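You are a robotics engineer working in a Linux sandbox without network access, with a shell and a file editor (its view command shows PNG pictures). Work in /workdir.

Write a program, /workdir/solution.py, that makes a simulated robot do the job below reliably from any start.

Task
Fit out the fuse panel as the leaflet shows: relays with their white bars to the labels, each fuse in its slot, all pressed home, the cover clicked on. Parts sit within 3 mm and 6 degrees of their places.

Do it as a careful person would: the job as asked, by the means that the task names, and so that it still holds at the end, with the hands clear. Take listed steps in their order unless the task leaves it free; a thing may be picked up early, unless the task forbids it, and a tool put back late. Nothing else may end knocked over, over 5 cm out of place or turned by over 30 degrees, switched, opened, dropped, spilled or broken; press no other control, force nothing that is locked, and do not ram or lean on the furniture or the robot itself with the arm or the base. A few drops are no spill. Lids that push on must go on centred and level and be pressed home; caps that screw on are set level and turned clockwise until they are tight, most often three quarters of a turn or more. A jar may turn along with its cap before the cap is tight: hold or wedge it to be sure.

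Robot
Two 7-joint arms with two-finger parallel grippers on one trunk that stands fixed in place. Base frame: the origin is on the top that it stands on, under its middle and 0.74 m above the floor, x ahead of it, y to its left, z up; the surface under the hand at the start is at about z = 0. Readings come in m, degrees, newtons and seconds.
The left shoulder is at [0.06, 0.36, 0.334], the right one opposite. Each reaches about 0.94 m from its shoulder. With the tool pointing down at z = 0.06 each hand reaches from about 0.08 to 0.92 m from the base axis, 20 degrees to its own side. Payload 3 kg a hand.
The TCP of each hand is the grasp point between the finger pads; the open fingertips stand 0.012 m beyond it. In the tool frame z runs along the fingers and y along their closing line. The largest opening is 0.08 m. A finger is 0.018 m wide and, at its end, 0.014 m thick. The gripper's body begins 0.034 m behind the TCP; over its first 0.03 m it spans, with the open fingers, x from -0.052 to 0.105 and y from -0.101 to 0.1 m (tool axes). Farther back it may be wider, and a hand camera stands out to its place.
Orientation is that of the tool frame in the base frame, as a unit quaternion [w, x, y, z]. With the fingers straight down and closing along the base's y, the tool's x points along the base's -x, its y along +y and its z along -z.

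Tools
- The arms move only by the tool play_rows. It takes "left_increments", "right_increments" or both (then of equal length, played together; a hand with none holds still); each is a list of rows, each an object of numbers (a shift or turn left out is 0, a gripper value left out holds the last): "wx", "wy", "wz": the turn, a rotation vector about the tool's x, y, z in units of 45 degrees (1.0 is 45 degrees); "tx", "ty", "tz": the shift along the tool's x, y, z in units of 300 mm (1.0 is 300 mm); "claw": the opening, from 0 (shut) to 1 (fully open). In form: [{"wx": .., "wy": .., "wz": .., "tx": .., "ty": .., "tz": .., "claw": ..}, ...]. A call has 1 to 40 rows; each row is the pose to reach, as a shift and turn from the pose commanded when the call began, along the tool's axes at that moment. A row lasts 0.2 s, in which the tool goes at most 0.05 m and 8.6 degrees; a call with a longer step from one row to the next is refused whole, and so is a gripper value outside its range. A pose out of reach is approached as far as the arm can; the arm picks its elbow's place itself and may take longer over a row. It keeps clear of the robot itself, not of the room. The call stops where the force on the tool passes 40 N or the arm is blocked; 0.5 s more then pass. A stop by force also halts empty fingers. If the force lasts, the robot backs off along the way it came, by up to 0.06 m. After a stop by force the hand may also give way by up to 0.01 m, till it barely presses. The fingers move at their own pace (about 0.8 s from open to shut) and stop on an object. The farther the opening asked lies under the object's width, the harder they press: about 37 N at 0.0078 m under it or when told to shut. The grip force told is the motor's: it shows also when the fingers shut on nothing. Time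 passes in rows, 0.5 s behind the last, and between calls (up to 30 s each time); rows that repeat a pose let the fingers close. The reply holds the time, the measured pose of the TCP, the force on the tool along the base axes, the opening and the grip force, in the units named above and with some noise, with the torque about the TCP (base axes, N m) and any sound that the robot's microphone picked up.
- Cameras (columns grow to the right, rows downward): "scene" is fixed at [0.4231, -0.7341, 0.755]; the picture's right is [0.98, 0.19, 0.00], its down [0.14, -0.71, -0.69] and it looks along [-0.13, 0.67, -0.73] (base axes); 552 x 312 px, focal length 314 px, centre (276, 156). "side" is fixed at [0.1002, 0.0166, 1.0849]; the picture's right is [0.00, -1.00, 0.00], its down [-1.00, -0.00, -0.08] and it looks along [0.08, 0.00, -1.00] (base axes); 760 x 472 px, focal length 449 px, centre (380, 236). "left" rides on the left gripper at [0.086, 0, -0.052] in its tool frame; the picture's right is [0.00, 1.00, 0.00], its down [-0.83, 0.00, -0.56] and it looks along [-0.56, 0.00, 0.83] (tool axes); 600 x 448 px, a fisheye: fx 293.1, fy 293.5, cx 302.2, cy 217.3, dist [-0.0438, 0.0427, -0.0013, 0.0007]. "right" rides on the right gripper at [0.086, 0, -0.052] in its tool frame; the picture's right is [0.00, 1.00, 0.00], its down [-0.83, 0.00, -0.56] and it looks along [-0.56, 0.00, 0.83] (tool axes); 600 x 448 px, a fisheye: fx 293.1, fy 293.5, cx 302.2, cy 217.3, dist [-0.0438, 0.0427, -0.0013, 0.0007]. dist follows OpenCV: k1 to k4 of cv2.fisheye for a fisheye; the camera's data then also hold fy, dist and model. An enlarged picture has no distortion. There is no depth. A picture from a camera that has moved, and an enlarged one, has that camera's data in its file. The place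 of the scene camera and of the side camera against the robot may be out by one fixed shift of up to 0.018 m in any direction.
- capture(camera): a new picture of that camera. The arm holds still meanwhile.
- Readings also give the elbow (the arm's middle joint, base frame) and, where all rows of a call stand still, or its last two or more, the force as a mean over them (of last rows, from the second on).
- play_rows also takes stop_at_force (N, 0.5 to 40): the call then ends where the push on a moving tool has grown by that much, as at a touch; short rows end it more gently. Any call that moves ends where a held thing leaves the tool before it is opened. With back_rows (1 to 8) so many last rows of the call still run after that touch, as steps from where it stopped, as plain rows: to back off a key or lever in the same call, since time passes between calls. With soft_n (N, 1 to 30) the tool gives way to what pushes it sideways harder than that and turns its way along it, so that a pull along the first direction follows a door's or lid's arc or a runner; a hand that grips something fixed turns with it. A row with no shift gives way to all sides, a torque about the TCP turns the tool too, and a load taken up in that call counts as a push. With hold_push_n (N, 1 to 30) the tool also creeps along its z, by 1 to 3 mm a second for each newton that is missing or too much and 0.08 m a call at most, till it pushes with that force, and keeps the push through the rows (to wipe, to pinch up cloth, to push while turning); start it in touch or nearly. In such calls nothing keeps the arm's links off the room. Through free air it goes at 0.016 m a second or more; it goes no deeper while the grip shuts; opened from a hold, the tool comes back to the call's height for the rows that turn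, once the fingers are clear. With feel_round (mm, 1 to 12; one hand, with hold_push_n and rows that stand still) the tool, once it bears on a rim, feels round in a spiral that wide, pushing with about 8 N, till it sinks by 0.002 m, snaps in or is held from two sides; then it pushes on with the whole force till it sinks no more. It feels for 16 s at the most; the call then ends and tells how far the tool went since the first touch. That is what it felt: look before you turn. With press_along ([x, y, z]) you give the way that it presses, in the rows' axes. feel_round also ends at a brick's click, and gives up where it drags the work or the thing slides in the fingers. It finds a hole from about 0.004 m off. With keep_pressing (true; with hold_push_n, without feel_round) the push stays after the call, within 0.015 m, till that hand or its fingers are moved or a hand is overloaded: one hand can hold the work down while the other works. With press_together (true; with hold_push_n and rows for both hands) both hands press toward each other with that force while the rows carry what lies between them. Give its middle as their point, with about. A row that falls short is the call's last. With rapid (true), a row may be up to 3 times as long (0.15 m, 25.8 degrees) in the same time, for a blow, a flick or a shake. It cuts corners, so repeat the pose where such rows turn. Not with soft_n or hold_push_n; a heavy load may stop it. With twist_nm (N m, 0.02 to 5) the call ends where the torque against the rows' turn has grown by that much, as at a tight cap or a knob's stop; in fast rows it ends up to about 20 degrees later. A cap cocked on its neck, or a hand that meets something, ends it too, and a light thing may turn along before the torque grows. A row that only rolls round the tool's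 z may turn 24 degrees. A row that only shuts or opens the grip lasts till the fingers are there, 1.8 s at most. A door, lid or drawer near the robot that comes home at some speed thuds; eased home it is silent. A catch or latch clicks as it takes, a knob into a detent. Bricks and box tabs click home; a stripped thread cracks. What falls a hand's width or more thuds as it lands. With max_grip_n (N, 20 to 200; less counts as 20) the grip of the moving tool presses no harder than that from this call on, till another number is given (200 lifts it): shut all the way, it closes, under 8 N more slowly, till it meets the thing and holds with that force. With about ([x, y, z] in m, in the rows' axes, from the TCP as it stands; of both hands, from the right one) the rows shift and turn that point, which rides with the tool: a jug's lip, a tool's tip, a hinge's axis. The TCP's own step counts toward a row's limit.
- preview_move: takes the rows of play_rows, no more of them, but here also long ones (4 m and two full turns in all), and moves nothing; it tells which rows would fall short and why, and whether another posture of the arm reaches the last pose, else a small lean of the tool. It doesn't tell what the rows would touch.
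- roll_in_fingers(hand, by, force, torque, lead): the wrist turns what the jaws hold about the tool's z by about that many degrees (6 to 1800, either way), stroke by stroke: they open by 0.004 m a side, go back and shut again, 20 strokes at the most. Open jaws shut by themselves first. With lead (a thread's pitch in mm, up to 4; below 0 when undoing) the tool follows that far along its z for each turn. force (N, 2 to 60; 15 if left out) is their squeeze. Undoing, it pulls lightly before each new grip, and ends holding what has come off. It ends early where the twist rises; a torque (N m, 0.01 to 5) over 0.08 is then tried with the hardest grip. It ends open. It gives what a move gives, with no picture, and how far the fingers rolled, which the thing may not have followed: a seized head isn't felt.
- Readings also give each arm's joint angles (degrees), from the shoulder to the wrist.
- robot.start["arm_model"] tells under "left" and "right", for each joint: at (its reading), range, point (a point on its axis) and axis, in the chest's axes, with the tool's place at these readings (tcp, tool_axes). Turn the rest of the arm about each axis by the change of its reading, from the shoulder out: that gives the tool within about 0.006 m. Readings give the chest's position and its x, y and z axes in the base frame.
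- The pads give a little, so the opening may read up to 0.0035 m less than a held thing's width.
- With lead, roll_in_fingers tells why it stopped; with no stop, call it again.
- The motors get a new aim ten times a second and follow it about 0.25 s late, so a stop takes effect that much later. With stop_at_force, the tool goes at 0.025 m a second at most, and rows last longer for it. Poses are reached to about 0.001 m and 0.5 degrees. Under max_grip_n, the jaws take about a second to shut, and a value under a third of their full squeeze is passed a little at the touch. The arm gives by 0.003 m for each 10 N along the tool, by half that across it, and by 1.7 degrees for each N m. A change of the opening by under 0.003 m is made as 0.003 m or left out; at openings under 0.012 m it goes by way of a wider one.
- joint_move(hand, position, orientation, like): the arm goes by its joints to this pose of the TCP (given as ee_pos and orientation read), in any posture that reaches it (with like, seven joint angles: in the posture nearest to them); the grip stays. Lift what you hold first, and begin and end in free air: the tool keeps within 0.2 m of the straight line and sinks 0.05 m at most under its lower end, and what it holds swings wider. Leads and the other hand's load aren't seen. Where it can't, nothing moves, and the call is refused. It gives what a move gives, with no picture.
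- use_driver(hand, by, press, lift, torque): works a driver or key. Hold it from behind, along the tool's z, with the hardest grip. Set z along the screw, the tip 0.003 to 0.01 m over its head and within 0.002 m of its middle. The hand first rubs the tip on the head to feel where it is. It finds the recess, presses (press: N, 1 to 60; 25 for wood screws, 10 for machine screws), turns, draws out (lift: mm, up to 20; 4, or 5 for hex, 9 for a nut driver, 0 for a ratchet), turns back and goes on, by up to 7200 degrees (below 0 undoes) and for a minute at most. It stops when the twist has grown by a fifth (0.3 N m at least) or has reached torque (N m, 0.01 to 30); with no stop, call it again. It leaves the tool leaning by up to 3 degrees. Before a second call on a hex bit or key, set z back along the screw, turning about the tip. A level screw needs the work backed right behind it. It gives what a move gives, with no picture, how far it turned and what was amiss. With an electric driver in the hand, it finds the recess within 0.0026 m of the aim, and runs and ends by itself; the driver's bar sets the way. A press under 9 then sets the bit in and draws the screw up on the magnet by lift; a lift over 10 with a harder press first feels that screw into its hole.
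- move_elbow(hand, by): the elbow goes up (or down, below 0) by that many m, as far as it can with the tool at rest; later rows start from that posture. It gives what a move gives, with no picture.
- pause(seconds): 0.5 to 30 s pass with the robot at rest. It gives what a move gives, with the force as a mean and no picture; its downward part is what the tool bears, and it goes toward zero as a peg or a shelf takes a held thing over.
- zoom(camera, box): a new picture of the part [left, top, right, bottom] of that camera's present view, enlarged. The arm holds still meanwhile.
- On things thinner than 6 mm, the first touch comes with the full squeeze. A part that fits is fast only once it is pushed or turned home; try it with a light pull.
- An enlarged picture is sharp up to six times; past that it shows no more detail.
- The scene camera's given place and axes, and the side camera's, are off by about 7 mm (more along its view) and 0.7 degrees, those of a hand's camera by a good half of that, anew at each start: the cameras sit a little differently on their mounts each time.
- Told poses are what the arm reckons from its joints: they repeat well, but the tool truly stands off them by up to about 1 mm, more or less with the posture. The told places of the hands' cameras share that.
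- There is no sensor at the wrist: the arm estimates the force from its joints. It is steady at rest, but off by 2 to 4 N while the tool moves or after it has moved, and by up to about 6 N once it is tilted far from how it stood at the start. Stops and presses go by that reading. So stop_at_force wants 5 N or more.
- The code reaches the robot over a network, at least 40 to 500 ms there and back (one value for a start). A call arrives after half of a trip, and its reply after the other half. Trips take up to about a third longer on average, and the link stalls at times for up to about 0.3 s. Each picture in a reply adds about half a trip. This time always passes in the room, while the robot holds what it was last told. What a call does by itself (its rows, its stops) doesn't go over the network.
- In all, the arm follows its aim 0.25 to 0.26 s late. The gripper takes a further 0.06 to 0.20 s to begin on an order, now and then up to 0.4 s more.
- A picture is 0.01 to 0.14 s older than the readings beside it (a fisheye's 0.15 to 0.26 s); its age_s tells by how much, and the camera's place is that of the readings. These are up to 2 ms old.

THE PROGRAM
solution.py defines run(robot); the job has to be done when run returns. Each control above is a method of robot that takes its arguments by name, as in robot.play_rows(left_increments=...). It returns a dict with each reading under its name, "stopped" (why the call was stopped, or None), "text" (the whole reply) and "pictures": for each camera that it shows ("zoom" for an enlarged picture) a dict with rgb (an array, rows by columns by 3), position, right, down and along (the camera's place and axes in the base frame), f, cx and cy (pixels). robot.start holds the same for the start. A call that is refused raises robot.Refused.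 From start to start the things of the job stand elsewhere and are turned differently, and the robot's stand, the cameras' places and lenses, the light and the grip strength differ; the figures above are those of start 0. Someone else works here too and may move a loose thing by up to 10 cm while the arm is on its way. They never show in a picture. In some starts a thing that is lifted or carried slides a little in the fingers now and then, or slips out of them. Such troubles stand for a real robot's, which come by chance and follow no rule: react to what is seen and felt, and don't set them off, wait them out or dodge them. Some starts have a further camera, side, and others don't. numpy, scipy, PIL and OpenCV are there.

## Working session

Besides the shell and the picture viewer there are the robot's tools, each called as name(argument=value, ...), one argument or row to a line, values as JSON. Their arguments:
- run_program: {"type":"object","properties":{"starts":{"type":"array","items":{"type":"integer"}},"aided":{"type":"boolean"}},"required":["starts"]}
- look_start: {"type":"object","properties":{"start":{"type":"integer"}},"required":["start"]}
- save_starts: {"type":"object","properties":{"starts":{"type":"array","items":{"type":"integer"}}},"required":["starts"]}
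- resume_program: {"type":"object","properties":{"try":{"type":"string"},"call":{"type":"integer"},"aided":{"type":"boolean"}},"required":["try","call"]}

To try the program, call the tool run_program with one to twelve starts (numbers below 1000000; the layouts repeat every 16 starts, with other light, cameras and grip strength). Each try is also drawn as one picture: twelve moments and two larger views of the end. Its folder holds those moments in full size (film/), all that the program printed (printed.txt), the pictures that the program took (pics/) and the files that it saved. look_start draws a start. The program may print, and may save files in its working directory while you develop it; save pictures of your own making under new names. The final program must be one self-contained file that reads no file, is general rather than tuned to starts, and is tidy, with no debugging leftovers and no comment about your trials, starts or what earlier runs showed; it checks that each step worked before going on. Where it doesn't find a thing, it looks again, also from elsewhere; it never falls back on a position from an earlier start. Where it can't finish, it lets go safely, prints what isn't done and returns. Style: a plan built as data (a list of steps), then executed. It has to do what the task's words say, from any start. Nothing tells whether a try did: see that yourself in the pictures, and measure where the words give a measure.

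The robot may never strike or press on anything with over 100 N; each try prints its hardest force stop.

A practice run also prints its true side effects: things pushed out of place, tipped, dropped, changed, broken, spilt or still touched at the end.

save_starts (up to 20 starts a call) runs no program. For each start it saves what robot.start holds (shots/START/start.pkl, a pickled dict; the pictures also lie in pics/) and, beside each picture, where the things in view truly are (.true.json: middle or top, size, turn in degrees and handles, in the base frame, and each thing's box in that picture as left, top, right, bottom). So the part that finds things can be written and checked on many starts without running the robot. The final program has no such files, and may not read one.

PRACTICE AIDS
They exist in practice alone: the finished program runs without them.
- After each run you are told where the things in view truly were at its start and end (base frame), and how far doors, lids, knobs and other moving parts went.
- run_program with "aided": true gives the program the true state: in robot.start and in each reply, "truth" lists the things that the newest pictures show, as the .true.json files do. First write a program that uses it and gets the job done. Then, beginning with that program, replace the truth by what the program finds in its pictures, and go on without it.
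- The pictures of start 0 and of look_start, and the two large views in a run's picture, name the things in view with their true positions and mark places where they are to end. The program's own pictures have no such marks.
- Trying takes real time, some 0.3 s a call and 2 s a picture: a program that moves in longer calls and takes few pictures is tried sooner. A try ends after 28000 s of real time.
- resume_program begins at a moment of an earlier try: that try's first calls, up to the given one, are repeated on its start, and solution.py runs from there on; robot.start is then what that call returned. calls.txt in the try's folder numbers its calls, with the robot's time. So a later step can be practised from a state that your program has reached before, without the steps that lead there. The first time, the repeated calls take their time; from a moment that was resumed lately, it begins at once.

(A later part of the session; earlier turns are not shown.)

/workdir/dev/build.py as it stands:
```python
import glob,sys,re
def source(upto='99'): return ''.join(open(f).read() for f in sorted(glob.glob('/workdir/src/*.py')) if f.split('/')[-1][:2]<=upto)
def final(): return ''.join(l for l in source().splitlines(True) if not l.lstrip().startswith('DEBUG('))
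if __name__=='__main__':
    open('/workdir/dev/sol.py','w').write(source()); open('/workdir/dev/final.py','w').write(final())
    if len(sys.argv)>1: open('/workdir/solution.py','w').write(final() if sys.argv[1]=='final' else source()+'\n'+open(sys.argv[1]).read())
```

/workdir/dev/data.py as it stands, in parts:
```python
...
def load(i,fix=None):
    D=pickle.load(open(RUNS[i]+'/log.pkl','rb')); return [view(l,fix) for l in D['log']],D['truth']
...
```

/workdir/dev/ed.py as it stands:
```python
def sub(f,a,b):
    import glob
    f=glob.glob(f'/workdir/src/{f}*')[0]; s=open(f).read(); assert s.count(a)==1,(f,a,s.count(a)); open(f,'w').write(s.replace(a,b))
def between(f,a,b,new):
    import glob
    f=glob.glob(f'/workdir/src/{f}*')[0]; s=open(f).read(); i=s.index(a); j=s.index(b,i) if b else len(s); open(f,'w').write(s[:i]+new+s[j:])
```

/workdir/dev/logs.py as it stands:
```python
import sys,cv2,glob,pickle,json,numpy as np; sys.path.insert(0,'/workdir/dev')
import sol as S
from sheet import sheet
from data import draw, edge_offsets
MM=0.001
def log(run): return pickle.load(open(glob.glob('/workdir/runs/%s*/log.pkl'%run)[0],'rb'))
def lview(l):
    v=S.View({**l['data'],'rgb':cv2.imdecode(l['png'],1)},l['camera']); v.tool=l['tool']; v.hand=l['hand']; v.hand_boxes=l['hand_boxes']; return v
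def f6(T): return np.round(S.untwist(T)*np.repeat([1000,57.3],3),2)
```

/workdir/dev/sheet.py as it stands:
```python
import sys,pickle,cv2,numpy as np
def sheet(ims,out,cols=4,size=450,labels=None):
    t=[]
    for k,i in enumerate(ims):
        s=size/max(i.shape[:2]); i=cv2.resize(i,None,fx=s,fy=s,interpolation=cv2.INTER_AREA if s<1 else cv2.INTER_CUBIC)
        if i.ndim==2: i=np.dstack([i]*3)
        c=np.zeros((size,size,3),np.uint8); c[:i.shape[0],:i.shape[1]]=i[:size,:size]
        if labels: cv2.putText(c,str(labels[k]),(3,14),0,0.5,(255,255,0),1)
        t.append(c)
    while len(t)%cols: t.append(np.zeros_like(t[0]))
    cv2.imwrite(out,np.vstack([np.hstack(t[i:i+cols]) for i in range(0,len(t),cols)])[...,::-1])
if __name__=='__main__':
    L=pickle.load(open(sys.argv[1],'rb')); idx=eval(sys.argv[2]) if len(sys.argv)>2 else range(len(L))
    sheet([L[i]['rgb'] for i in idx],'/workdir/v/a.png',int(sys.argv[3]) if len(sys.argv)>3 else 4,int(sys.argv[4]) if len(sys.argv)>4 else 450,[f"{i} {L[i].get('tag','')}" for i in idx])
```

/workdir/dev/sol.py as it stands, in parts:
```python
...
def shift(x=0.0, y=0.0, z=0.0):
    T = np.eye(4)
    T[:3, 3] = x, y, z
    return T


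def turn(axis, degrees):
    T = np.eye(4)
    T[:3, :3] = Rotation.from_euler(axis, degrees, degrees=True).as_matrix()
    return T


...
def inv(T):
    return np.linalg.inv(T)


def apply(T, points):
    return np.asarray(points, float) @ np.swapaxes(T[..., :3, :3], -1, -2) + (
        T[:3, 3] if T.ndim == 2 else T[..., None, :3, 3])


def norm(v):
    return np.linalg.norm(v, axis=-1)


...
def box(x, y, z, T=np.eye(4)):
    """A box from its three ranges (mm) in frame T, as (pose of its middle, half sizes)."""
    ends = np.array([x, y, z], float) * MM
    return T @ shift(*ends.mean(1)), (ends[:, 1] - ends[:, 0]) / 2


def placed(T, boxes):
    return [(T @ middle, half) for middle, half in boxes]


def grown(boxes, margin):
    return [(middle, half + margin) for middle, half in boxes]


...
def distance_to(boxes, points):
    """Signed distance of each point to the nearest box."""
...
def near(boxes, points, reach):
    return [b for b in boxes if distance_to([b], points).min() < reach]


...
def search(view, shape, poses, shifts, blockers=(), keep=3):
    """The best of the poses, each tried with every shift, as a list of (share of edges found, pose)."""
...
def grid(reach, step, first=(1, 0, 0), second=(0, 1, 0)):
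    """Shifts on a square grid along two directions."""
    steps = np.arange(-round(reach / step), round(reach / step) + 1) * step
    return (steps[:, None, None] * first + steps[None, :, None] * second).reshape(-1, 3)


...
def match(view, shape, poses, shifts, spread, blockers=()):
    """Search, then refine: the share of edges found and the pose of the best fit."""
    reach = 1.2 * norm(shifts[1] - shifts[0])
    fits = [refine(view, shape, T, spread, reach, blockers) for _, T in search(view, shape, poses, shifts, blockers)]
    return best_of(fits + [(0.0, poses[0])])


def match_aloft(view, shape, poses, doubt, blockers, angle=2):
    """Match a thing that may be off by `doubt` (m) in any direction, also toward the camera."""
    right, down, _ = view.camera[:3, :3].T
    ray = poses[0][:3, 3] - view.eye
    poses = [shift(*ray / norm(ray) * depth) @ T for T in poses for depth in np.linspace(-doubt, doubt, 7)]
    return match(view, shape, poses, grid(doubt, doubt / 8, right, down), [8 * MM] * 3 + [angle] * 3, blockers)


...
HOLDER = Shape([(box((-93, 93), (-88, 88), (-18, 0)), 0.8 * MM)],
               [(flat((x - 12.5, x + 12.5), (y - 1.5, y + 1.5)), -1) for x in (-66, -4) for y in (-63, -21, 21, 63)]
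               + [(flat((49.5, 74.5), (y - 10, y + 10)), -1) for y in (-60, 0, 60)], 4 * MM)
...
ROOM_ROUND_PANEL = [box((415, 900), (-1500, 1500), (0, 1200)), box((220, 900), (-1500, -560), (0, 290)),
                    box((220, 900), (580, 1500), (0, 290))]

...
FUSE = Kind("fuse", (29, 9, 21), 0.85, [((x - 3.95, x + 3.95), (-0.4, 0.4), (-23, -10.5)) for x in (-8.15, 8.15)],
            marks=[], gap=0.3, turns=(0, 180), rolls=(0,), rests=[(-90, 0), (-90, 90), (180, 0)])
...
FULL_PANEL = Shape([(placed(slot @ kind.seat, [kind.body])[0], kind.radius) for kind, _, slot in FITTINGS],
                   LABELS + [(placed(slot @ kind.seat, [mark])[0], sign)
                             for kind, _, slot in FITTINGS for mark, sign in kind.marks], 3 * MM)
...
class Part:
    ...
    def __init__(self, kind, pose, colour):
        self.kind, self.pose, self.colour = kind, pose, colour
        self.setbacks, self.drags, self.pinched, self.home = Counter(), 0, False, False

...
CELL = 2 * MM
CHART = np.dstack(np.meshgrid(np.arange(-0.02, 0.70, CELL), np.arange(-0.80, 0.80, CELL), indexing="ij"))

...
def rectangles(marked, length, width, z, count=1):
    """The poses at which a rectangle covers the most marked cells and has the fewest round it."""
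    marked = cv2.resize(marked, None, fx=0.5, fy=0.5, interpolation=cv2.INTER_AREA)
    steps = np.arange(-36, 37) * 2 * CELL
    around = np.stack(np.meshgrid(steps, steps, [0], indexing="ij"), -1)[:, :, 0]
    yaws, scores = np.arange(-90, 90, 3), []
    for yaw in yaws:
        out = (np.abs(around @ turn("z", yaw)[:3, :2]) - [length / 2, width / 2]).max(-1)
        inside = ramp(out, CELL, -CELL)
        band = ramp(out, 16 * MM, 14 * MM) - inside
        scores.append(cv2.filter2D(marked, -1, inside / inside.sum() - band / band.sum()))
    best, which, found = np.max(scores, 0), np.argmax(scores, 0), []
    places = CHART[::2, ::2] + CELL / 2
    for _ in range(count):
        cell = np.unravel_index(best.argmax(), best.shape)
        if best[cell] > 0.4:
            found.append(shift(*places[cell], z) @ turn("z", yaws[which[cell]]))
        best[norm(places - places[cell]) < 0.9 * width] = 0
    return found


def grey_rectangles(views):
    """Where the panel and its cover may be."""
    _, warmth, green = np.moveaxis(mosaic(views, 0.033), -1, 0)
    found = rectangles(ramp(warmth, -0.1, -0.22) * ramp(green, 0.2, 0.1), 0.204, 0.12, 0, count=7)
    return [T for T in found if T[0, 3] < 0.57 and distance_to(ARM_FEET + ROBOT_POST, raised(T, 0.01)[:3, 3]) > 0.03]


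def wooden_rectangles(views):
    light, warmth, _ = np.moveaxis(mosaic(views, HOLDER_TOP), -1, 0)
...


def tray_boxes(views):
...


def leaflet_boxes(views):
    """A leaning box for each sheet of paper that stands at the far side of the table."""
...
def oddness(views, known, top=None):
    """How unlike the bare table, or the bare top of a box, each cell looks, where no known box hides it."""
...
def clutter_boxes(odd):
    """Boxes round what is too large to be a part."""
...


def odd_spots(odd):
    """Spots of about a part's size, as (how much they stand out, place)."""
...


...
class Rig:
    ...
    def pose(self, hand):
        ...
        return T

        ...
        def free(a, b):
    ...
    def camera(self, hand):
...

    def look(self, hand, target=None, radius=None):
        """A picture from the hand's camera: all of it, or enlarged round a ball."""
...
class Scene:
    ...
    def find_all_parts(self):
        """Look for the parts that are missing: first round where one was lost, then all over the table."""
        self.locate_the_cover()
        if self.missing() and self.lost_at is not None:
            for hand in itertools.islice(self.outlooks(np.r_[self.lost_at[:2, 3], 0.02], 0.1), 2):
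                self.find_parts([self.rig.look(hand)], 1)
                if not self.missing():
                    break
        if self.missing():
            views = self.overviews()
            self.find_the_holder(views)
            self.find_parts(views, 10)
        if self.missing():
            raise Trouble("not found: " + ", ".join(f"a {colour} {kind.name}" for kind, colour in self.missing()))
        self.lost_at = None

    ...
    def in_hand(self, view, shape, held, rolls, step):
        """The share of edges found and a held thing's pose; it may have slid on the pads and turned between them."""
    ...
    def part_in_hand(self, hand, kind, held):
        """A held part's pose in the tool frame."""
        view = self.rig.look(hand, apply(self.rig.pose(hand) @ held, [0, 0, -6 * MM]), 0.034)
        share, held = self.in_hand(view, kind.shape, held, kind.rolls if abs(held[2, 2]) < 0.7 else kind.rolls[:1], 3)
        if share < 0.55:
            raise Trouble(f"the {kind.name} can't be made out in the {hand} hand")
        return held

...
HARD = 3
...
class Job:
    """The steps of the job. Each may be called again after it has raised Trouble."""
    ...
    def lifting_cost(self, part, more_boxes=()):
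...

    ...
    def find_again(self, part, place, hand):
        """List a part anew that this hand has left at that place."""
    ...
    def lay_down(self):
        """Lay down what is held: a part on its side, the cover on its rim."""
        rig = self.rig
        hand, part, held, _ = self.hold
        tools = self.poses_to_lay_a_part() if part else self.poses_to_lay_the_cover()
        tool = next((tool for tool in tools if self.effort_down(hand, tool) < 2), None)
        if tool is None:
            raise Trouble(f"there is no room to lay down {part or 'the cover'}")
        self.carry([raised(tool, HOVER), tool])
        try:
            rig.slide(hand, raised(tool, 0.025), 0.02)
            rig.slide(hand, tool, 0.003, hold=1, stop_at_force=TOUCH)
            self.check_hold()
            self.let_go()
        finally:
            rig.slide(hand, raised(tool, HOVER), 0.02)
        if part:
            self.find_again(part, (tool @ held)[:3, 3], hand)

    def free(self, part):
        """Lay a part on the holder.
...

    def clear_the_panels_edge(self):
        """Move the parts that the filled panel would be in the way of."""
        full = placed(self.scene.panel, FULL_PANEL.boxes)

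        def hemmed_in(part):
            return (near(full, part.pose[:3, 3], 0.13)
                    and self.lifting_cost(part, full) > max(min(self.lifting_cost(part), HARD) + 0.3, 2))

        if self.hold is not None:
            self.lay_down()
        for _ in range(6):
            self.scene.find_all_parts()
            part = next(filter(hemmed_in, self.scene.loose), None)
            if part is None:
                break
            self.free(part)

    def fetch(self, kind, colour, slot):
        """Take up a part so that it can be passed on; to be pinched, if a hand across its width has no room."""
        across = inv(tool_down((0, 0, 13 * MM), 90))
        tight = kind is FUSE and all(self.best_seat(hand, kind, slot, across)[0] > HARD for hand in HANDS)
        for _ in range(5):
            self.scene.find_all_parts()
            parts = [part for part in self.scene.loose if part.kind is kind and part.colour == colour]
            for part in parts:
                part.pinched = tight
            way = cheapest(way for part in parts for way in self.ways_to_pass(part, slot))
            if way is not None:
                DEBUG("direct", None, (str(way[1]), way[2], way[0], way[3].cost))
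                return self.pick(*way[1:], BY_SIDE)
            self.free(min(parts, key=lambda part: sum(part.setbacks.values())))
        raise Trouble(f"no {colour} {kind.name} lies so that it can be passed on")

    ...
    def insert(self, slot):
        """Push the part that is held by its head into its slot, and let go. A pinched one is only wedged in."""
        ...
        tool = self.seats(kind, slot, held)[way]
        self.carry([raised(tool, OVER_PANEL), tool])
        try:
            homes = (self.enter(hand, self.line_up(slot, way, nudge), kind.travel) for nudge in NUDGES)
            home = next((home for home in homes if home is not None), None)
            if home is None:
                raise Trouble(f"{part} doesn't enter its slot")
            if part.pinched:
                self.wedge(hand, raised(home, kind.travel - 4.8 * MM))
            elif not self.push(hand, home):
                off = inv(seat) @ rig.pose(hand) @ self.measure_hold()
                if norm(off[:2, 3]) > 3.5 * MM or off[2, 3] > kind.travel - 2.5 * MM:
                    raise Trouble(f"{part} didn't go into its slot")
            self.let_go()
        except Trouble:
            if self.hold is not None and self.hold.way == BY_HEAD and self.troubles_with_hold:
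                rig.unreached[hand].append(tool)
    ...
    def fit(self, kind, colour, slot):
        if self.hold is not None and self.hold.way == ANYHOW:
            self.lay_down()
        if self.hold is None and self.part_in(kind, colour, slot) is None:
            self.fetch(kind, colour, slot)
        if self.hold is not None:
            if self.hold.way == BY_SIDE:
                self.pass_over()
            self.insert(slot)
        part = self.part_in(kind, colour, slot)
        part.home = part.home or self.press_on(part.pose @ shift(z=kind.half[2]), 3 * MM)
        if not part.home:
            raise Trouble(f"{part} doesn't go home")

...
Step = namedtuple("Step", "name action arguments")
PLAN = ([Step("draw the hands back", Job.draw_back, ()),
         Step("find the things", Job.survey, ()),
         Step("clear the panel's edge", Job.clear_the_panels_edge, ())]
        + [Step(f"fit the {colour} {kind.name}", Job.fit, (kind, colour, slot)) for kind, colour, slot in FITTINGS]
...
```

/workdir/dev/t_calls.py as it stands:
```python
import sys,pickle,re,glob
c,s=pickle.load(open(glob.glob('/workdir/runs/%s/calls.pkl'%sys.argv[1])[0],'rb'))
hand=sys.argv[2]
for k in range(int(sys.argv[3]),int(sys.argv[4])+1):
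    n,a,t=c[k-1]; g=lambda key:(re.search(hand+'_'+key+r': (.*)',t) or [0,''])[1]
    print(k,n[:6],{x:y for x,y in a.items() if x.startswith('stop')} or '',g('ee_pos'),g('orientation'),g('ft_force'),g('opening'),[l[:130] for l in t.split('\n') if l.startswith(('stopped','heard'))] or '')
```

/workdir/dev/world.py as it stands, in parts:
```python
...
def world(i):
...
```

View /workdir/v/a.png

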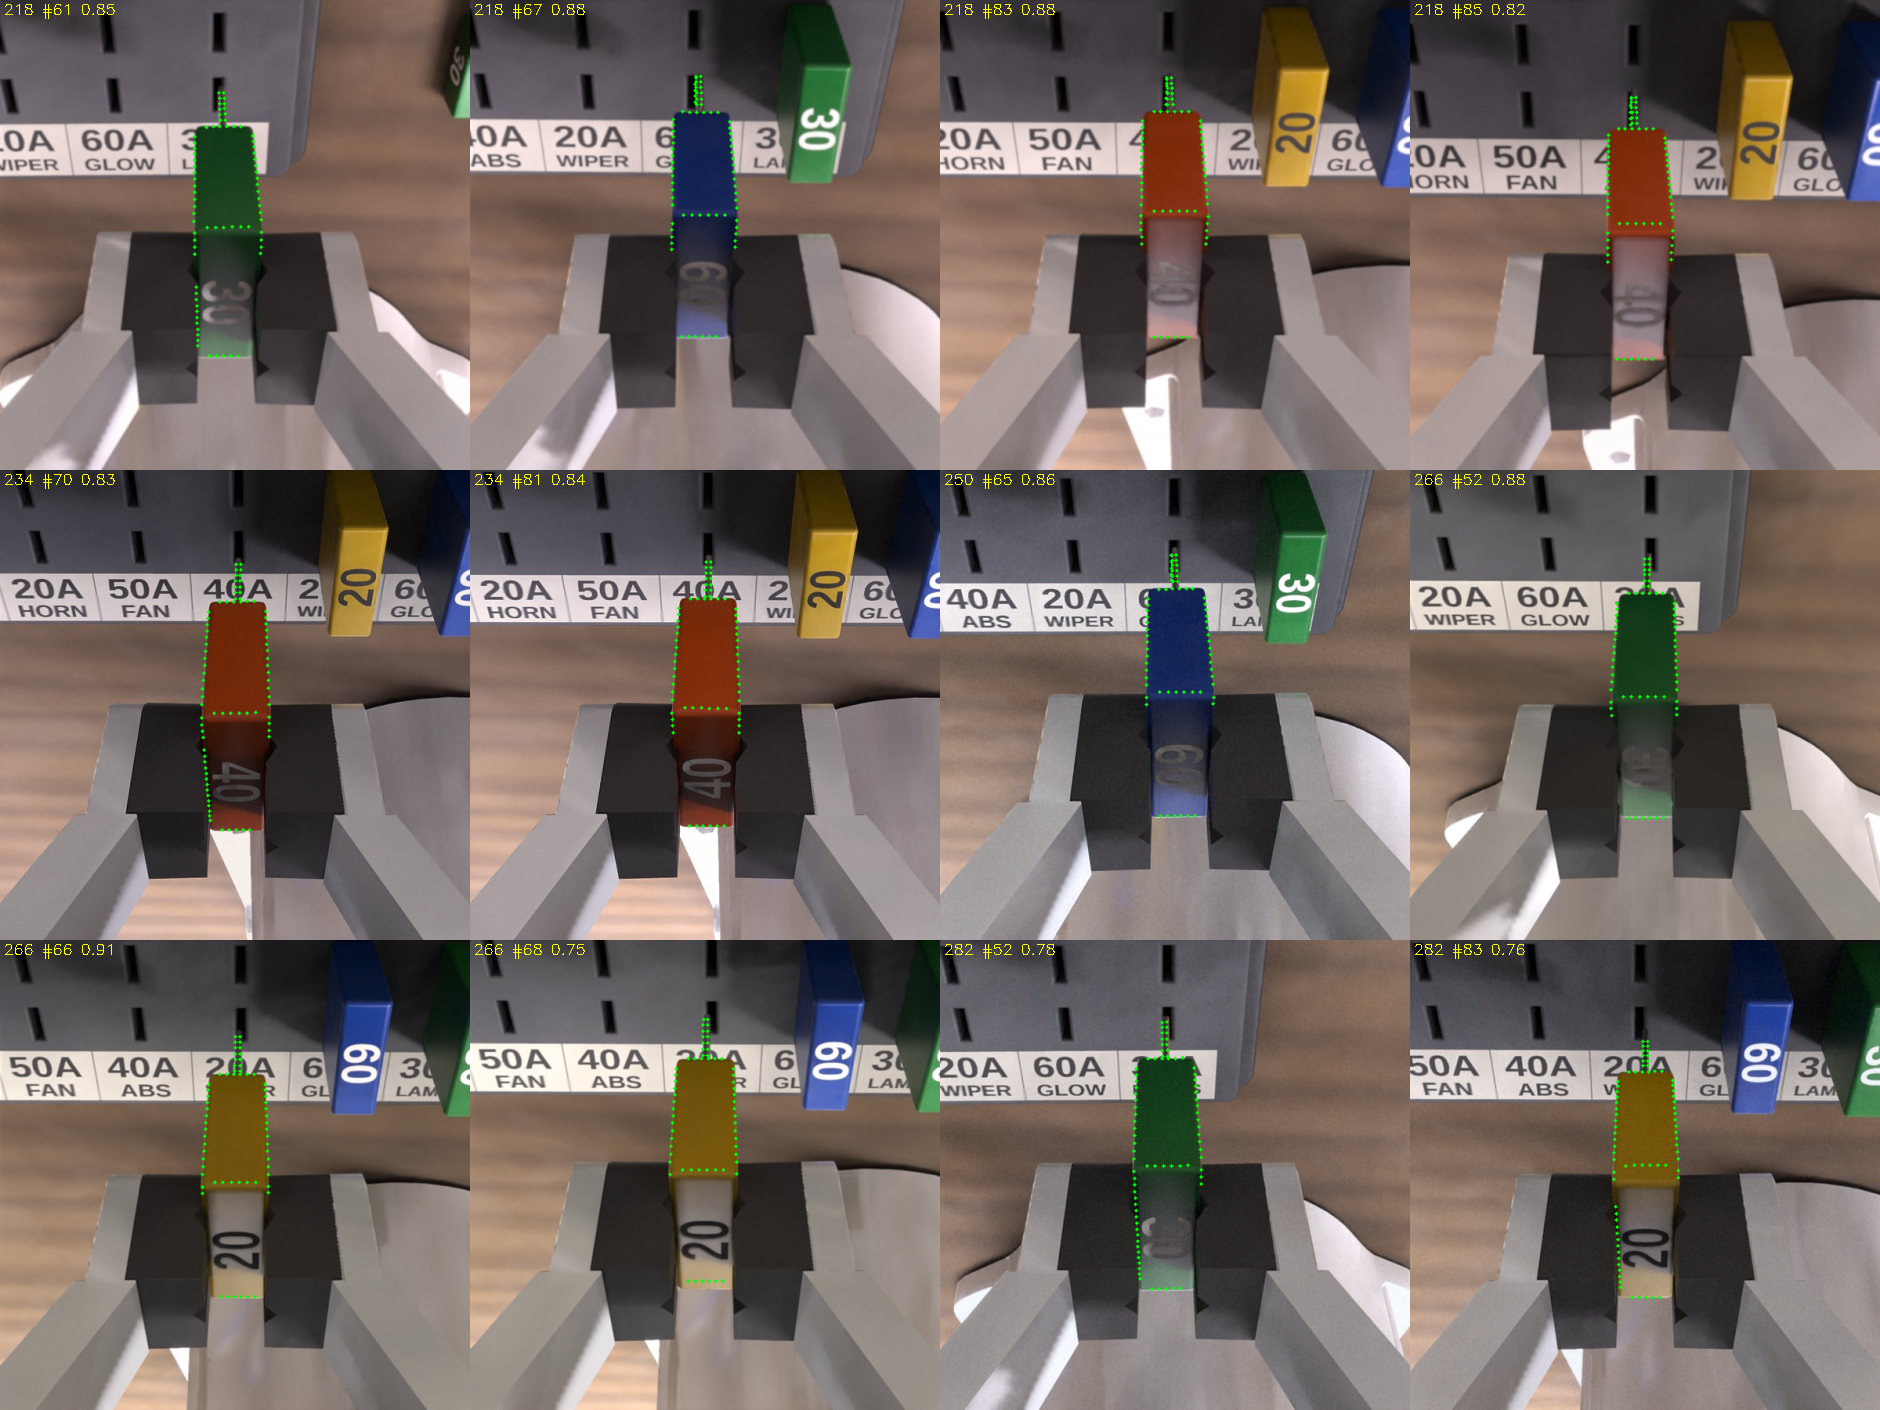

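```bash
cd /workdir; cp src_037/50_scene.py src/; python3 dev/build.py >/dev/null; cd dev; cat > t_pinch3.py <<'E'
from logs import *
S.DEBUG=lambda *a:None
def f(T): return '%5.1f %5.1f p%5.1f'%(*T[[0,2],3]*1000,np.degrees(np.arctan2(-T[0,2],-T[2,2])))
first=None
for d,k,l,held,fit,prev in pickle.load(open('/tmp/pinch.pkl','rb')):
    v=lview(l); out=[]
    if prev=='taker': last={0.3:held,2:held}
    for ang in (0.3,2):
        bl=S.grown(v.hand_boxes,0.5*MM)
        share,p=S.match_aloft(v,S.FUSE.shape,[v.tool@last[ang]],6*MM,bl,ang) if ang==2 else S.match(v,S.FUSE.shape,[S.shift(*((v.tool@last[ang])[:3,3]-v.eye)/0.11*dd)@v.tool@last[ang] for dd in np.linspace(-6*MM,6*MM,7)],S.grid(6*MM,0.75*MM,*v.camera[:3,:3].T[:2]),[8*MM]*3+[2,0.2,2],bl)
        last[ang]=S.inv(v.tool)@p; out.append('%s %.2f'%(f(last[ang]),share))
    print(d[-3:],k,prev[0],'fit',f(fit),'|',' | '.join(out),flush=True)
E
OMP_NUM_THREADS=1 python3 t_pinch3.py
```

```text
218 48 t fit   1.6  20.0 p -1.6 |   2.1  19.4 p  0.0 0.85 |   1.8  19.8 p -1.2 0.91
218 59 t fit  -0.1  16.3 p -0.5 |  -0.2  16.3 p  0.0 0.74 |  -0.1  16.2 p -0.5 0.75
218 61 p fit  -0.2  16.3 p -0.5 |  -0.6  17.7 p -0.0 0.79 |  -0.1  16.2 p -0.4 0.81
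218 67 t fit   1.2  19.3 p -1.1 |   1.6  19.0 p  0.0 0.85 |   1.8  18.7 p  1.2 0.87
218 75 t fit  -3.7  18.5 p -3.0 |  -3.6  19.7 p  0.0 0.81 |  -3.7  19.8 p  0.2 0.81
218 77 p fit  -1.4  17.0 p -2.2 |  -0.5  16.2 p -0.0 0.76 |  -0.6  16.3 p -0.1 0.81
218 83 t fit   1.3  19.1 p -3.0 |   2.0  18.4 p -0.0 0.89 |   1.8  18.5 p -0.5 0.89
218 85 p fit   2.4  17.8 p  0.8 |   1.9  18.4 p -0.0 0.92 |   2.1  18.3 p -0.6 0.92
234 50 t fit  -1.8  15.8 p -0.0 |  -1.8  15.8 p -0.0 0.80 |  -1.8  15.8 p  0.0 0.80
234 56 t fit  -0.8  15.3 p -0.8 |  -0.5  15.4 p -0.0 0.75 |  -0.1  15.4 p -1.4 0.80
234 64 t fit  -1.5  16.2 p -1.2 |  -2.1  17.1 p  0.0 0.76 |  -1.9  16.1 p  0.7 0.78
234 70 t fit  -2.4  17.3 p  4.9 |  -2.1  16.4 p  0.0 0.76 |  -1.8  15.1 p -0.2 0.75
234 81 t fit  -1.1  15.5 p -0.3 |  -1.5  17.0 p -0.0 0.79 |  -1.5  16.9 p -0.1 0.78
250 57 t fit  -3.4  17.8 p -0.3 |  -3.1  17.7 p -0.0 0.82 |  -3.4  17.8 p -0.3 0.82
250 63 t fit  -2.4  16.9 p -0.3 |  -2.1  16.7 p -0.0 0.80 |  -1.5  16.6 p -1.5 0.85
250 65 p fit  -2.7  17.8 p -0.6 |  -2.0  16.5 p -0.0 0.82 |  -1.7  16.6 p -1.7 0.90
250 67 p fit  -1.8  16.8 p -1.6 |  -2.1  16.8 p -0.0 0.90 |  -1.9  16.9 p -1.7 0.90
250 75 t fit   0.1  18.7 p -0.5 |   0.4  18.5 p -0.0 0.79 |   0.9  17.9 p  1.5 0.77
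250 81 t fit  -2.6  17.5 p -2.3 |  -3.0  18.0 p  0.0 0.79 |  -2.3  17.3 p -1.9 0.86
266 52 t fit  -2.1  18.2 p -1.2 |  -2.6  18.3 p -0.0 0.81 |  -3.2  18.6 p -0.3 0.81
266 58 t fit  -0.1  20.8 p -0.6 |  -0.7  21.5 p  0.0 0.77 |  -0.1  20.8 p -0.5 0.89
266 66 t fit  -4.2  17.2 p  1.1 |  -3.0  17.2 p -0.0 0.88 |  -2.8  17.0 p -0.2 0.91
266 68 p fit  -1.8  21.2 p 17.1 |  -2.9  16.9 p  0.0 0.82 |  -2.8  16.7 p -0.5 0.87
266 83 t fit  -6.4  19.5 p -1.5 |  -6.3  19.3 p  0.0 0.74 |  -6.3  19.3 p  0.1 0.73
266 85 p fit  -4.7  18.7 p -1.9 |  -5.0  19.0 p  0.0 0.83 |  -4.0  18.1 p -0.2 0.92
282 50 t fit  -2.3  16.4 p -0.6 |  -1.8  16.0 p -0.0 0.80 |  -0.8  15.7 p -1.5 0.88
282 52 p fit  -3.0  20.6 p  6.5 |  -2.0  16.1 p -0.0 0.78 |  -1.0  15.8 p -1.7 0.82
282 63 t fit  -2.8  16.4 p -0.6 |  -1.2  15.5 p  0.0 0.88 |  -2.4  16.1 p -0.4 0.80
282 65 p fit  -2.2  16.3 p -1.8 |  -2.8  16.3 p  0.0 0.79 |  -2.3  16.4 p -1.9 0.85
282 71 t fit  -2.5  16.6 p -0.6 |  -1.2  15.8 p -0.0 0.86 |  -1.1  16.0 p -1.5 0.87
282 73 p fit  -1.2  16.2 p -1.6 |  -1.7  16.3 p -0.0 0.79 |  -1.6  16.4 p -1.8 0.83
282 75 p fit  -1.2  15.9 p -1.8 |  -1.5  15.8 p -0.1 0.81 |  -1.4  16.0 p -1.9 0.81
282 83 t fit  -1.9  16.4 p -1.4 |  -1.3  15.9 p  0.0 0.83 |  -3.0  16.8 p -0.2 0.75
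282 89 t fit  -2.7  17.4 p -0.8 |  -3.9  17.5 p  0.0 0.79 |  -2.6  17.4 p -0.8 0.84
```

```bash
cd /workdir/dev; python3 - <<'E'
from ed import *
sub('50','''        """A held part's pose in the tool frame."""
        view = self.rig.look(hand, apply(self.rig.pose(hand) @ held, [0, 0, -6 * MM]), 0.034)
        share, held = self.in_hand(view, kind.shape, held, kind.rolls if abs(held[2, 2]) < 0.7 else kind.rolls[:1], 3)
''','''        """A held part's pose in the tool frame. A pinched fuse shows only its edge, which tells little of a turn."""
        view = self.rig.look(hand, apply(self.rig.pose(hand) @ held, [0, 0, -6 * MM]), 0.034)
        rolls = kind.rolls if abs(held[2, 2]) < 0.7 else kind.rolls[:1]
        share, held = self.in_hand(view, kind.shape, held, rolls, 0.2 if kind is FUSE and abs(held[1, 1]) > 0.7 else 3)
''')
sub('60','kind.travel - 4.8 * MM','kind.travel - 5.4 * MM')
sub('37','CHART = np.dstack(np.meshgrid(np.arange(-0.02, 0.70, CELL), np.arange(-0.80, 0.80, CELL), indexing="ij"))','CHART = np.dstack(np.meshgrid(np.arange(-66, 350), np.arange(-400, 400), indexing="ij")) * CELL')
sub('37','''    places = CHART[::2, ::2] + CELL / 2
''','''    places = CHART[::2, ::2] + CELL / 2
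    best[places[..., 0] < 0.06] = 0
''')
sub('37','''"""The poses at which a rectangle covers the most marked cells and has the fewest round it."""''','''"""The poses ahead of the robot at which a rectangle covers the most marked cells and has the fewest round it."""''')
sub('35','''                    box((220, 900), (580, 1500), (0, 290))]''','''                    box((220, 900), (580, 1500), (0, 290)), box((-900, -383), (-1500, 1500), (-10, 6))]''')
sub('50','''", ".join(f"a {colour} {kind.name}" for''','''", ".join(f"{colour} {kind.name}" for''')
E
cat > t_edge.py <<'E'
import pickle,numpy as np,json
from layouts import layout
from world import world
for i in range(16):
    s=pickle.load(open(f'/workdir/shots/{i}/start.pkl','rb')); p=s['pictures'].get('side')
    if p is None: continue
    P=world(i)[3]; xs=np.arange(-0.2,0.03,0.002); out=[]
    for y in (-0.13,0.13):
        X=np.c_[xs,np.full(len(xs),y),0*xs]-p['position']; u=X@p['right']/(X@p['along'])*p['f']+p['cx']; v=X@p['down']/(X@p['along'])*p['f']+p['cy']
        c=p['rgb'][v.astype(int),u.astype(int)].astype(float); w=np.log(c[:,0]/c[:,2]); w=np.convolve(w,[1,1,1,0,-1,-1,-1],'valid'); out.append(round(xs[3+w.argmax()]-P[0,3],3))
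    print(i,P[:2,3].round(3),out)
E
python3 t_edge.py; grep -E "felt|drag|DRA|trouble" ../runs/037_start237/log.txt | cut -c1-200 | head -20; grep -E "felt|drag|DRA|trouble" ../runs/032_start221/log.txt | cut -c1-200 | head;  grep -E "felt|drag|DRA|trouble" ../runs/030_start205/log.txt | cut -c1-200 | head
```

```text
0 [ 0.31 -0.07] [np.float64(-0.38), np.float64(-0.38)]
 389.2 c183 restage (the DRA grey relay, left, 2.001, [-0.02 0.04 0.00], 5.704, 0)
 435.6 c194 felt ([-1.20 0.30 0.60], -0.01426, -0.0003185)
 437.7 c196 trouble fit the grey relay: the grey relay isn't seen where it was left
 998.1 c484 restage (the DRA yellow fuse, right, 1.445, [0.02 -0.09 0.00], 6.433, 0)
1048.8 c495 felt ([0.30 0.20 -0.50], 0.000188, 0.004789)
1050.5 c496 drag ([0.90 1.20 2.60], 8.796e-05)
1056.1 c497 drag ([-1.90 2.50 1.80], [0.02 -0.09 0.00])
 377.3 c181 restage (the DRA grey relay, left, 3.411, [0.00 0.09 0.00], 5.811, 0)
 429.6 c192 drag ([1.60 1.20 1.80], -0.01721)
 435.1 c193 drag ([-0.40 -0.40 1.50], [-0.00 0.09 -0.02])
 437.1 c195 trouble fit the grey relay: the grey relay isn't seen where it was left
 474.9 c213 restage (the DRA grey relay, right, 1.054, [-0.04 0.08 0.00], 4.87, 0)
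 525.1 c223 drag ([0.10 -0.70 5.30], -0.0003712)
 530.5 c224 drag ([0.80 -2.40 6.90], [-0.04 0.08 -0.00])
1040.6 c497 restage (the DRA yellow fuse, right, 1.388, [0.02 -0.09 0.00], 6.46, 0)
1092.7 c509 drag ([0.40 -0.90 5.40], -3.149e-05)
1098.2 c510 drag ([-0.10 1.00 5.20], [0.02 -0.09 -0.00])
 451.3 c187 restage (the DRA grey relay, left, 3.268, [0.00 0.09 0.00], 5.738, 0)
 489.7 c193 drag ([-1.90 0.80 8.40], 0.0005174)
 495.3 c194 drag ([-0.10 -1.30 9.00], [0.00 0.09 0.00])
1045.2 c478 restage (the DRA yellow fuse, right, 1.4, [0.02 -0.09 0.00], 6.466, 0)
1097.0 c488 drag ([-1.20 -0.40 4.30], -0.0004552)
1102.6 c489 drag ([-1.00 2.70 3.40], [0.02 -0.09 -0.00])Traceback (most recent call last):
  File "/workdir/dev/t_edge.py", line 10, in <module>
    c=p['rgb'][v.astype(int),u.astype(int)].astype(float); w=np.log(c[:,0]/c[:,2]); w=np.convolve(w,[1,1,1,0,-1,-1,-1],'valid'); out.append(round(xs[3+w.argmax()]-P[0,3],3))
      ~~~~~~~~^^^^^^^^^^^^^^^^^^^^^^^^^^^^^
IndexError: index 502 is out of bounds for axis 0 with size 472
```

```bash
cd /workdir/dev; sed -i 's/c=p\[.rgb.\]\[v.astype(int),u.astype(int)\]/c=p["rgb"][np.clip(v,0,len(p["rgb"])-1).astype(int),u.astype(int)]/' t_edge.py; python3 t_edge.py | sed 's/np.float64//g' | tr '\n' ';'; echo; awk '$1>=385 && $1<=460' ../runs/037_start237/log.txt | cut -c1-190; python3 t_calls.py 037_start237 left 186 196 | cut -c1-200; python3 - <<'E'
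import cv2,glob,re
from sheet import sheet
L=[l for l in open('/workdir/runs/037_start237/log.txt') if 385<=float(l.split()[0])<=460 and '#' in l]
fs=['/workdir/runs/037_start237/d%03d_%s.jpg'%(int(m[1]),m[2]) for m in (re.search(r'#(\d+) (\w+)',l) for l in L)]
sheet([cv2.imread(f)[...,::-1] for f in fs[:8]],'/workdir/v/a.png',4,470,[f.split('/')[-1] for f in fs])
E
```

```text
0 [ 0.31 -0.07] [(-0.38), (-0.38)];1 [ 0.31 -0.07] [(-0.354), (-0.356)];2 [ 0.31 -0.17] [(-0.358), (-0.326)];3 [ 0.31 -0.27] [(-0.352), (-0.35)];4 [ 0.31 -0.17] [(-0.364), (-0.364)];5 [ 0.31 -0.12] [(-0.36), (-0.504)];6 [ 0.31 -0.27] [(-0.366), (-0.366)];7 [ 0.31 -0.17] [(-0.37), (-0.37)];8 [0.31 0.03] [(-0.416), (-0.366)];9 [ 0.31 -0.17] [(-0.368), (-0.37)];10 [ 0.26 -0.27] [(-0.352), (-0.26)];11 [ 0.31 -0.27] [(-0.352), (-0.352)];12 [ 0.31 -0.37] [(-0.354), (-0.356)];13 [ 0.31 -0.17] [(-0.35), (-0.35)];14 [ 0.31 -0.17] [(-0.42), (-0.362)];15 [ 0.31 -0.17] [(-0.382), (-0.474)];
 389.2 c183 #40 in_slot (0.9398, [1.30 0.90 1.05 -0.82 0.31 0.34])
 389.2 c183 step fit the grey relay
 389.2 c183 restage (the DRA grey relay, left, 2.001, [-0.02 0.04 0.00], 5.704, 0)
 428.1 c191 #41 hover (0.7226, [-2.77 0.26 -2.62 0.12 -0.62 -0.00])
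 435.6 c194 felt ([-1.20 0.30 0.60], -0.01426, -0.0003185)
 437.7 c196 #42 identify (((0.12, r), (0.1, r)), (0.481, 0.036, 0.014), 236, 236, brown)
 437.7 c196 trouble fit the grey relay: the grey relay isn't seen where it was left
 437.7 c198 #43 identify (((0.71, r), (0.7, r), (0.74, r)), (0.467, 0.125, 0.014), 264, 264, grey)
 437.7 c198 restage (the grey relay, left, 2.986, 2.731)
 454.4 c201 #44 hover (0.8362, [-0.74 -0.19 -0.16 -0.05 -0.16 -0.01])
186 joint_  [0.4049, 0.1744, 0.1954] [0.268, 0.652, 0.654, -0.276] [-0.6, -1.4, 0.4] 0.0403 
187 joint_  [0.4049, 0.1743, 0.1954] [0.268, 0.652, 0.654, -0.276] [-0.7, -0.7, 0.7] 0.0403 
188 joint_  [0.4897, 0.059, 0.3315] [0.265, 0.501, 0.823, -0.049] [-0.9, 1.0, -0.8] 0.0403 
189 joint_  [0.4709, 0.0437, 0.1343] [0.001, 0.174, 0.985, -0.001] [-1.8, 0.2, 0.5] 0.0403 
190 play_r  [0.471, 0.0435, 0.1351] [0.001, 0.174, 0.985, -0.001] [-2.1, 0.0, 0.7] 0.0 
191 zoom      
192 play_r  [0.4728, 0.0463, 0.0732] [0.0, 0.17, 0.985, -0.001] [-1.7, 1.6, 1.4] 0.0 
193 play_r {'stop_at_force': 7} [0.4732, 0.046, 0.0443] [0.0, 0.17, 0.985, -0.001] [-1.2, 0.0, 0.4] 0.0 
194 play_r {'stop_at_force': 7} [0.4732, 0.0463, 0.0257] [0.0, 0.17, 0.985, -0.001] [-1.2, 0.3, 0.6] 0.0 
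195 play_r  [0.4726, 0.0461, 0.121] [0.001, 0.171, 0.985, -0.001] [-0.5, 0.0, 1.1] 0.0 
196 zoom      /workdir/dev/t_edge.py:10: RuntimeWarning: divide by zero encountered in divide
  c=p["rgb"][np.clip(v,0,len(p["rgb"])-1).astype(int),u.astype(int)].astype(float); w=np.log(c[:,0]/c[:,2]); w=np.convolve(w,[1,1,1,0,-1,-1,-1],'valid'); out.append(round(xs[3+w.argmax()]-P[0,3],3))
```

View /workdir/v/a.png

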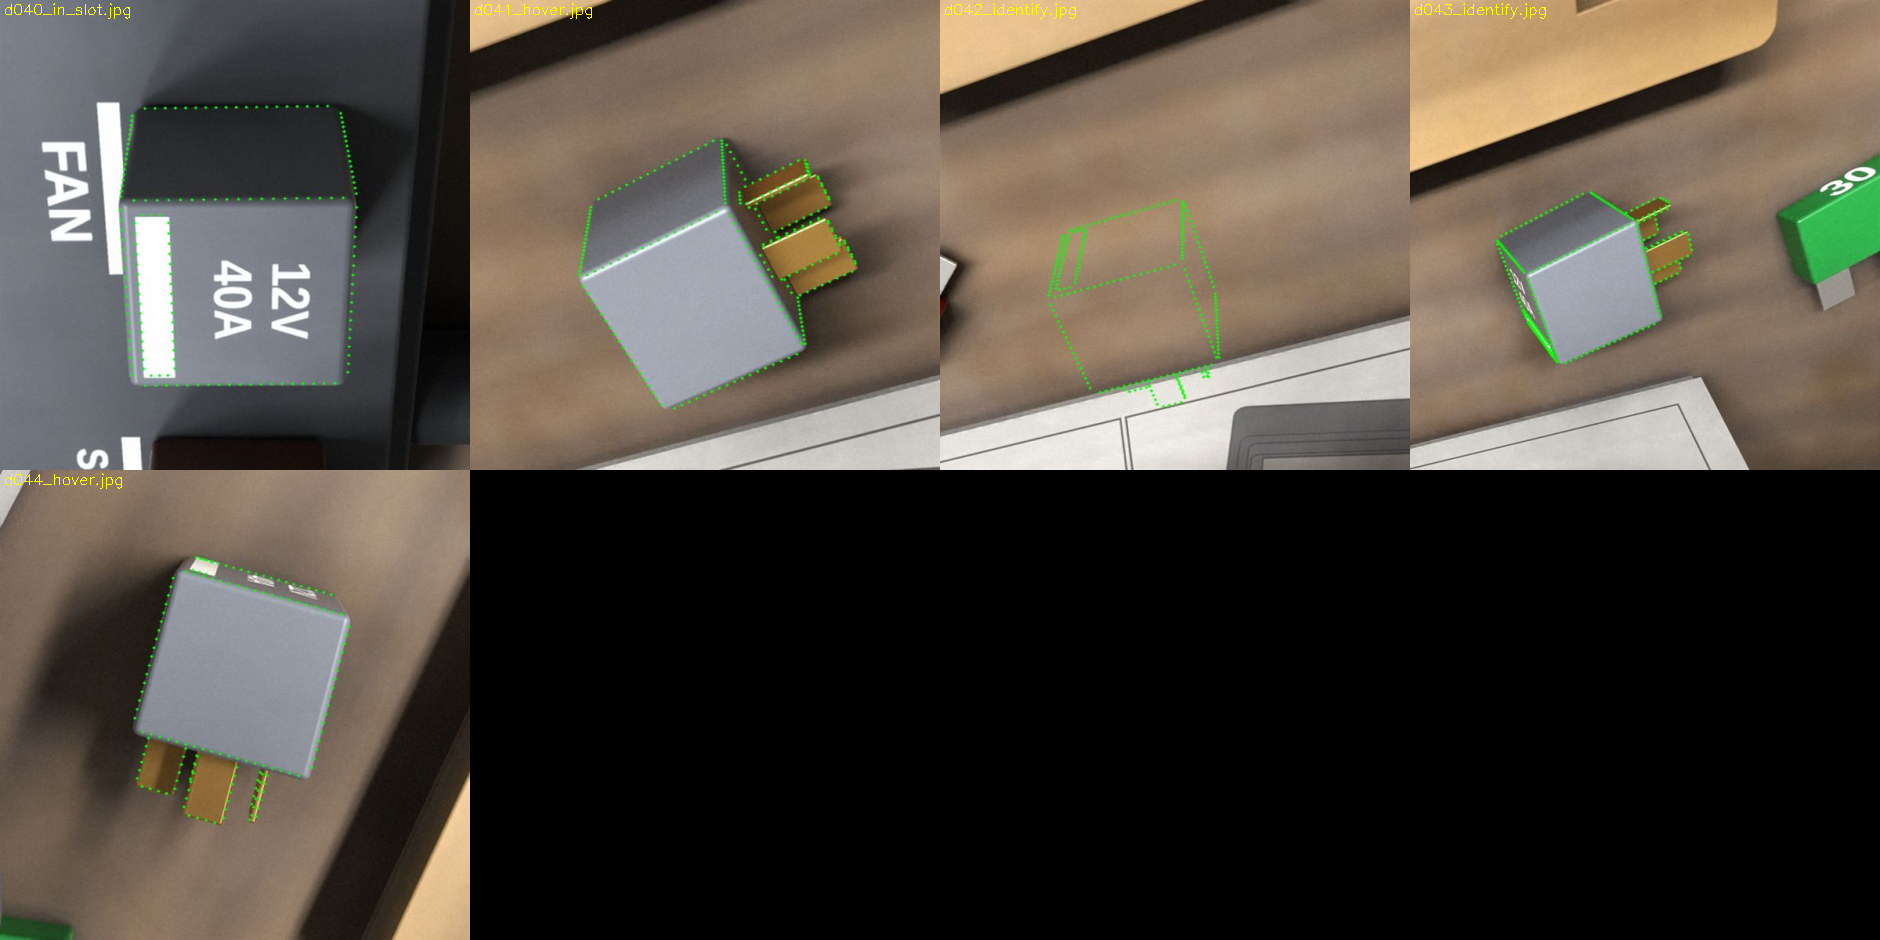

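```bash
cd /workdir/dev; python3 - <<'E'
from ed import *
sub('35','box((-900, -383)','box((-900, -348)')
sub('35','''        self.setbacks, self.drags, self.pinched, self.home = Counter(), 0, False, False''','''        self.setbacks, self.drags = Counter(), 0
        self.clear_of_panel = self.pinched = self.home = False''')
between('60','    def clear_the_panels_edge(self):','    def fetch(self','''    def clear_the_panel(self):
        """Move the loose parts that lie on the panel, or that the filled panel would be in the way of."""
        full = placed(self.scene.panel, FULL_PANEL.boxes)

        def hemmed_in(part):
            if not part.clear_of_panel and near(full, part.pose[:3, 3], 0.13):
                part.clear_of_panel = self.lifting_cost(part, full) <= max(min(self.lifting_cost(part), HARD) + 0.3, 2)
                return not part.clear_of_panel
            return False

        for _ in range(6):
            self.scene.find_all_parts()
            part = next(filter(hemmed_in, self.scene.loose), None)
            if part is None:
                break
            self.free(part)

''')
sub('60','''            self.find_again(part, (tool @ held)[:3, 3], hand)
''','''            self.find_again(part, (tool @ held)[:3, 3], hand)
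            part.clear_of_panel = True
''')
sub('60','''            self.fetch(kind, colour, slot)
        if self.hold is not None:''','''            self.clear_the_panel()
            self.fetch(kind, colour, slot)
        if self.hold is not None:''')
sub('60','''PLAN = ([Step("draw the hands back", Job.draw_back, ()),
         Step("find the things", Job.survey, ()),
         Step("clear the panel's edge", Job.clear_the_panels_edge, ())]''','''PLAN = ([Step("draw the hands back", Job.draw_back, ()),
         Step("find the things", Job.survey, ())]''')
E
cd ..; cp dev/sol.py /tmp/sol_prev.py; cat src_037/*.py > /tmp/sol_old.py; python3 dev/build.py; cd dev; cat > t_chart2.py <<'E'
from logs import *
sys.path.insert(0,'/tmp'); import sol_old as O
S.DEBUG=O.DEBUG=lambda *a:None
for d in sorted(glob.glob('/workdir/runs/03[27]_start*')):
    L=pickle.load(open(d+'/log.pkl','rb')); V=[lview(l) for l in L[:4] if l['tag']=='overview']
    c,snaps=pickle.load(open(d+'/calls.pkl','rb')); sn=snaps[2]
    res=[]
    for M in (O,S):
        g=[T[:2,3].round(2).tolist() for T in M.grey_rectangles(V)]; w=[T[:2,3].round(2).tolist() for T in M.wooden_rectangles(V)]
        known=M.ROBOT_POST+M.ARM_FEET+M.placed(M.shift(*sn['panel'][:2,3]),M.ROOM_ROUND_PANEL)+M.leaflet_boxes(V)+M.tray_boxes(V)+M.placed(sn['panel'],M.PANEL_BOXES)+M.placed(sn['holder'],M.HOLDER.boxes)+M.placed(sn['cover'],M.COVER_BOXES)
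        cl=M.clutter_boxes(M.oddness(V,known)); sp=M.odd_spots(M.oddness(V,known+cl))
        room=M.placed(M.shift(*sn['panel'][:2,3]),M.ROOM_ROUND_PANEL)
        sp=[(m,p) for m,p in sp if M.distance_to(room,np.r_[p,0.01])>0.02]
        res.append((g,w,[b[0][:2,3].round(2).tolist() for b in cl],sp))
    a,b=res; new=[(round(float(m),2),p.round(2).tolist()) for m,p in b[3] if all(S.norm(p-q)>0.01 for _,q in a[3])]
    gone=[(round(float(m),2),p.round(2).tolist()) for m,p in a[3] if all(S.norm(p-q)>0.01 for _,q in b[3])]
    print(d[-3:],'grey',('same' if a[0]==b[0] else (a[0],b[0])),'wood',a[1]==b[1],'clutter',('same' if a[2]==b[2] else (a[2],b[2])),'new',new,'gone',gone,flush=True)
E
OMP_NUM_THREADS=1 python3 t_chart2.py 2>&1 | cut -c1-330
```

```text
Still running in the background as job /tmp/bash_jobs.1000/5097afb3fc11 (pid 3864).
```

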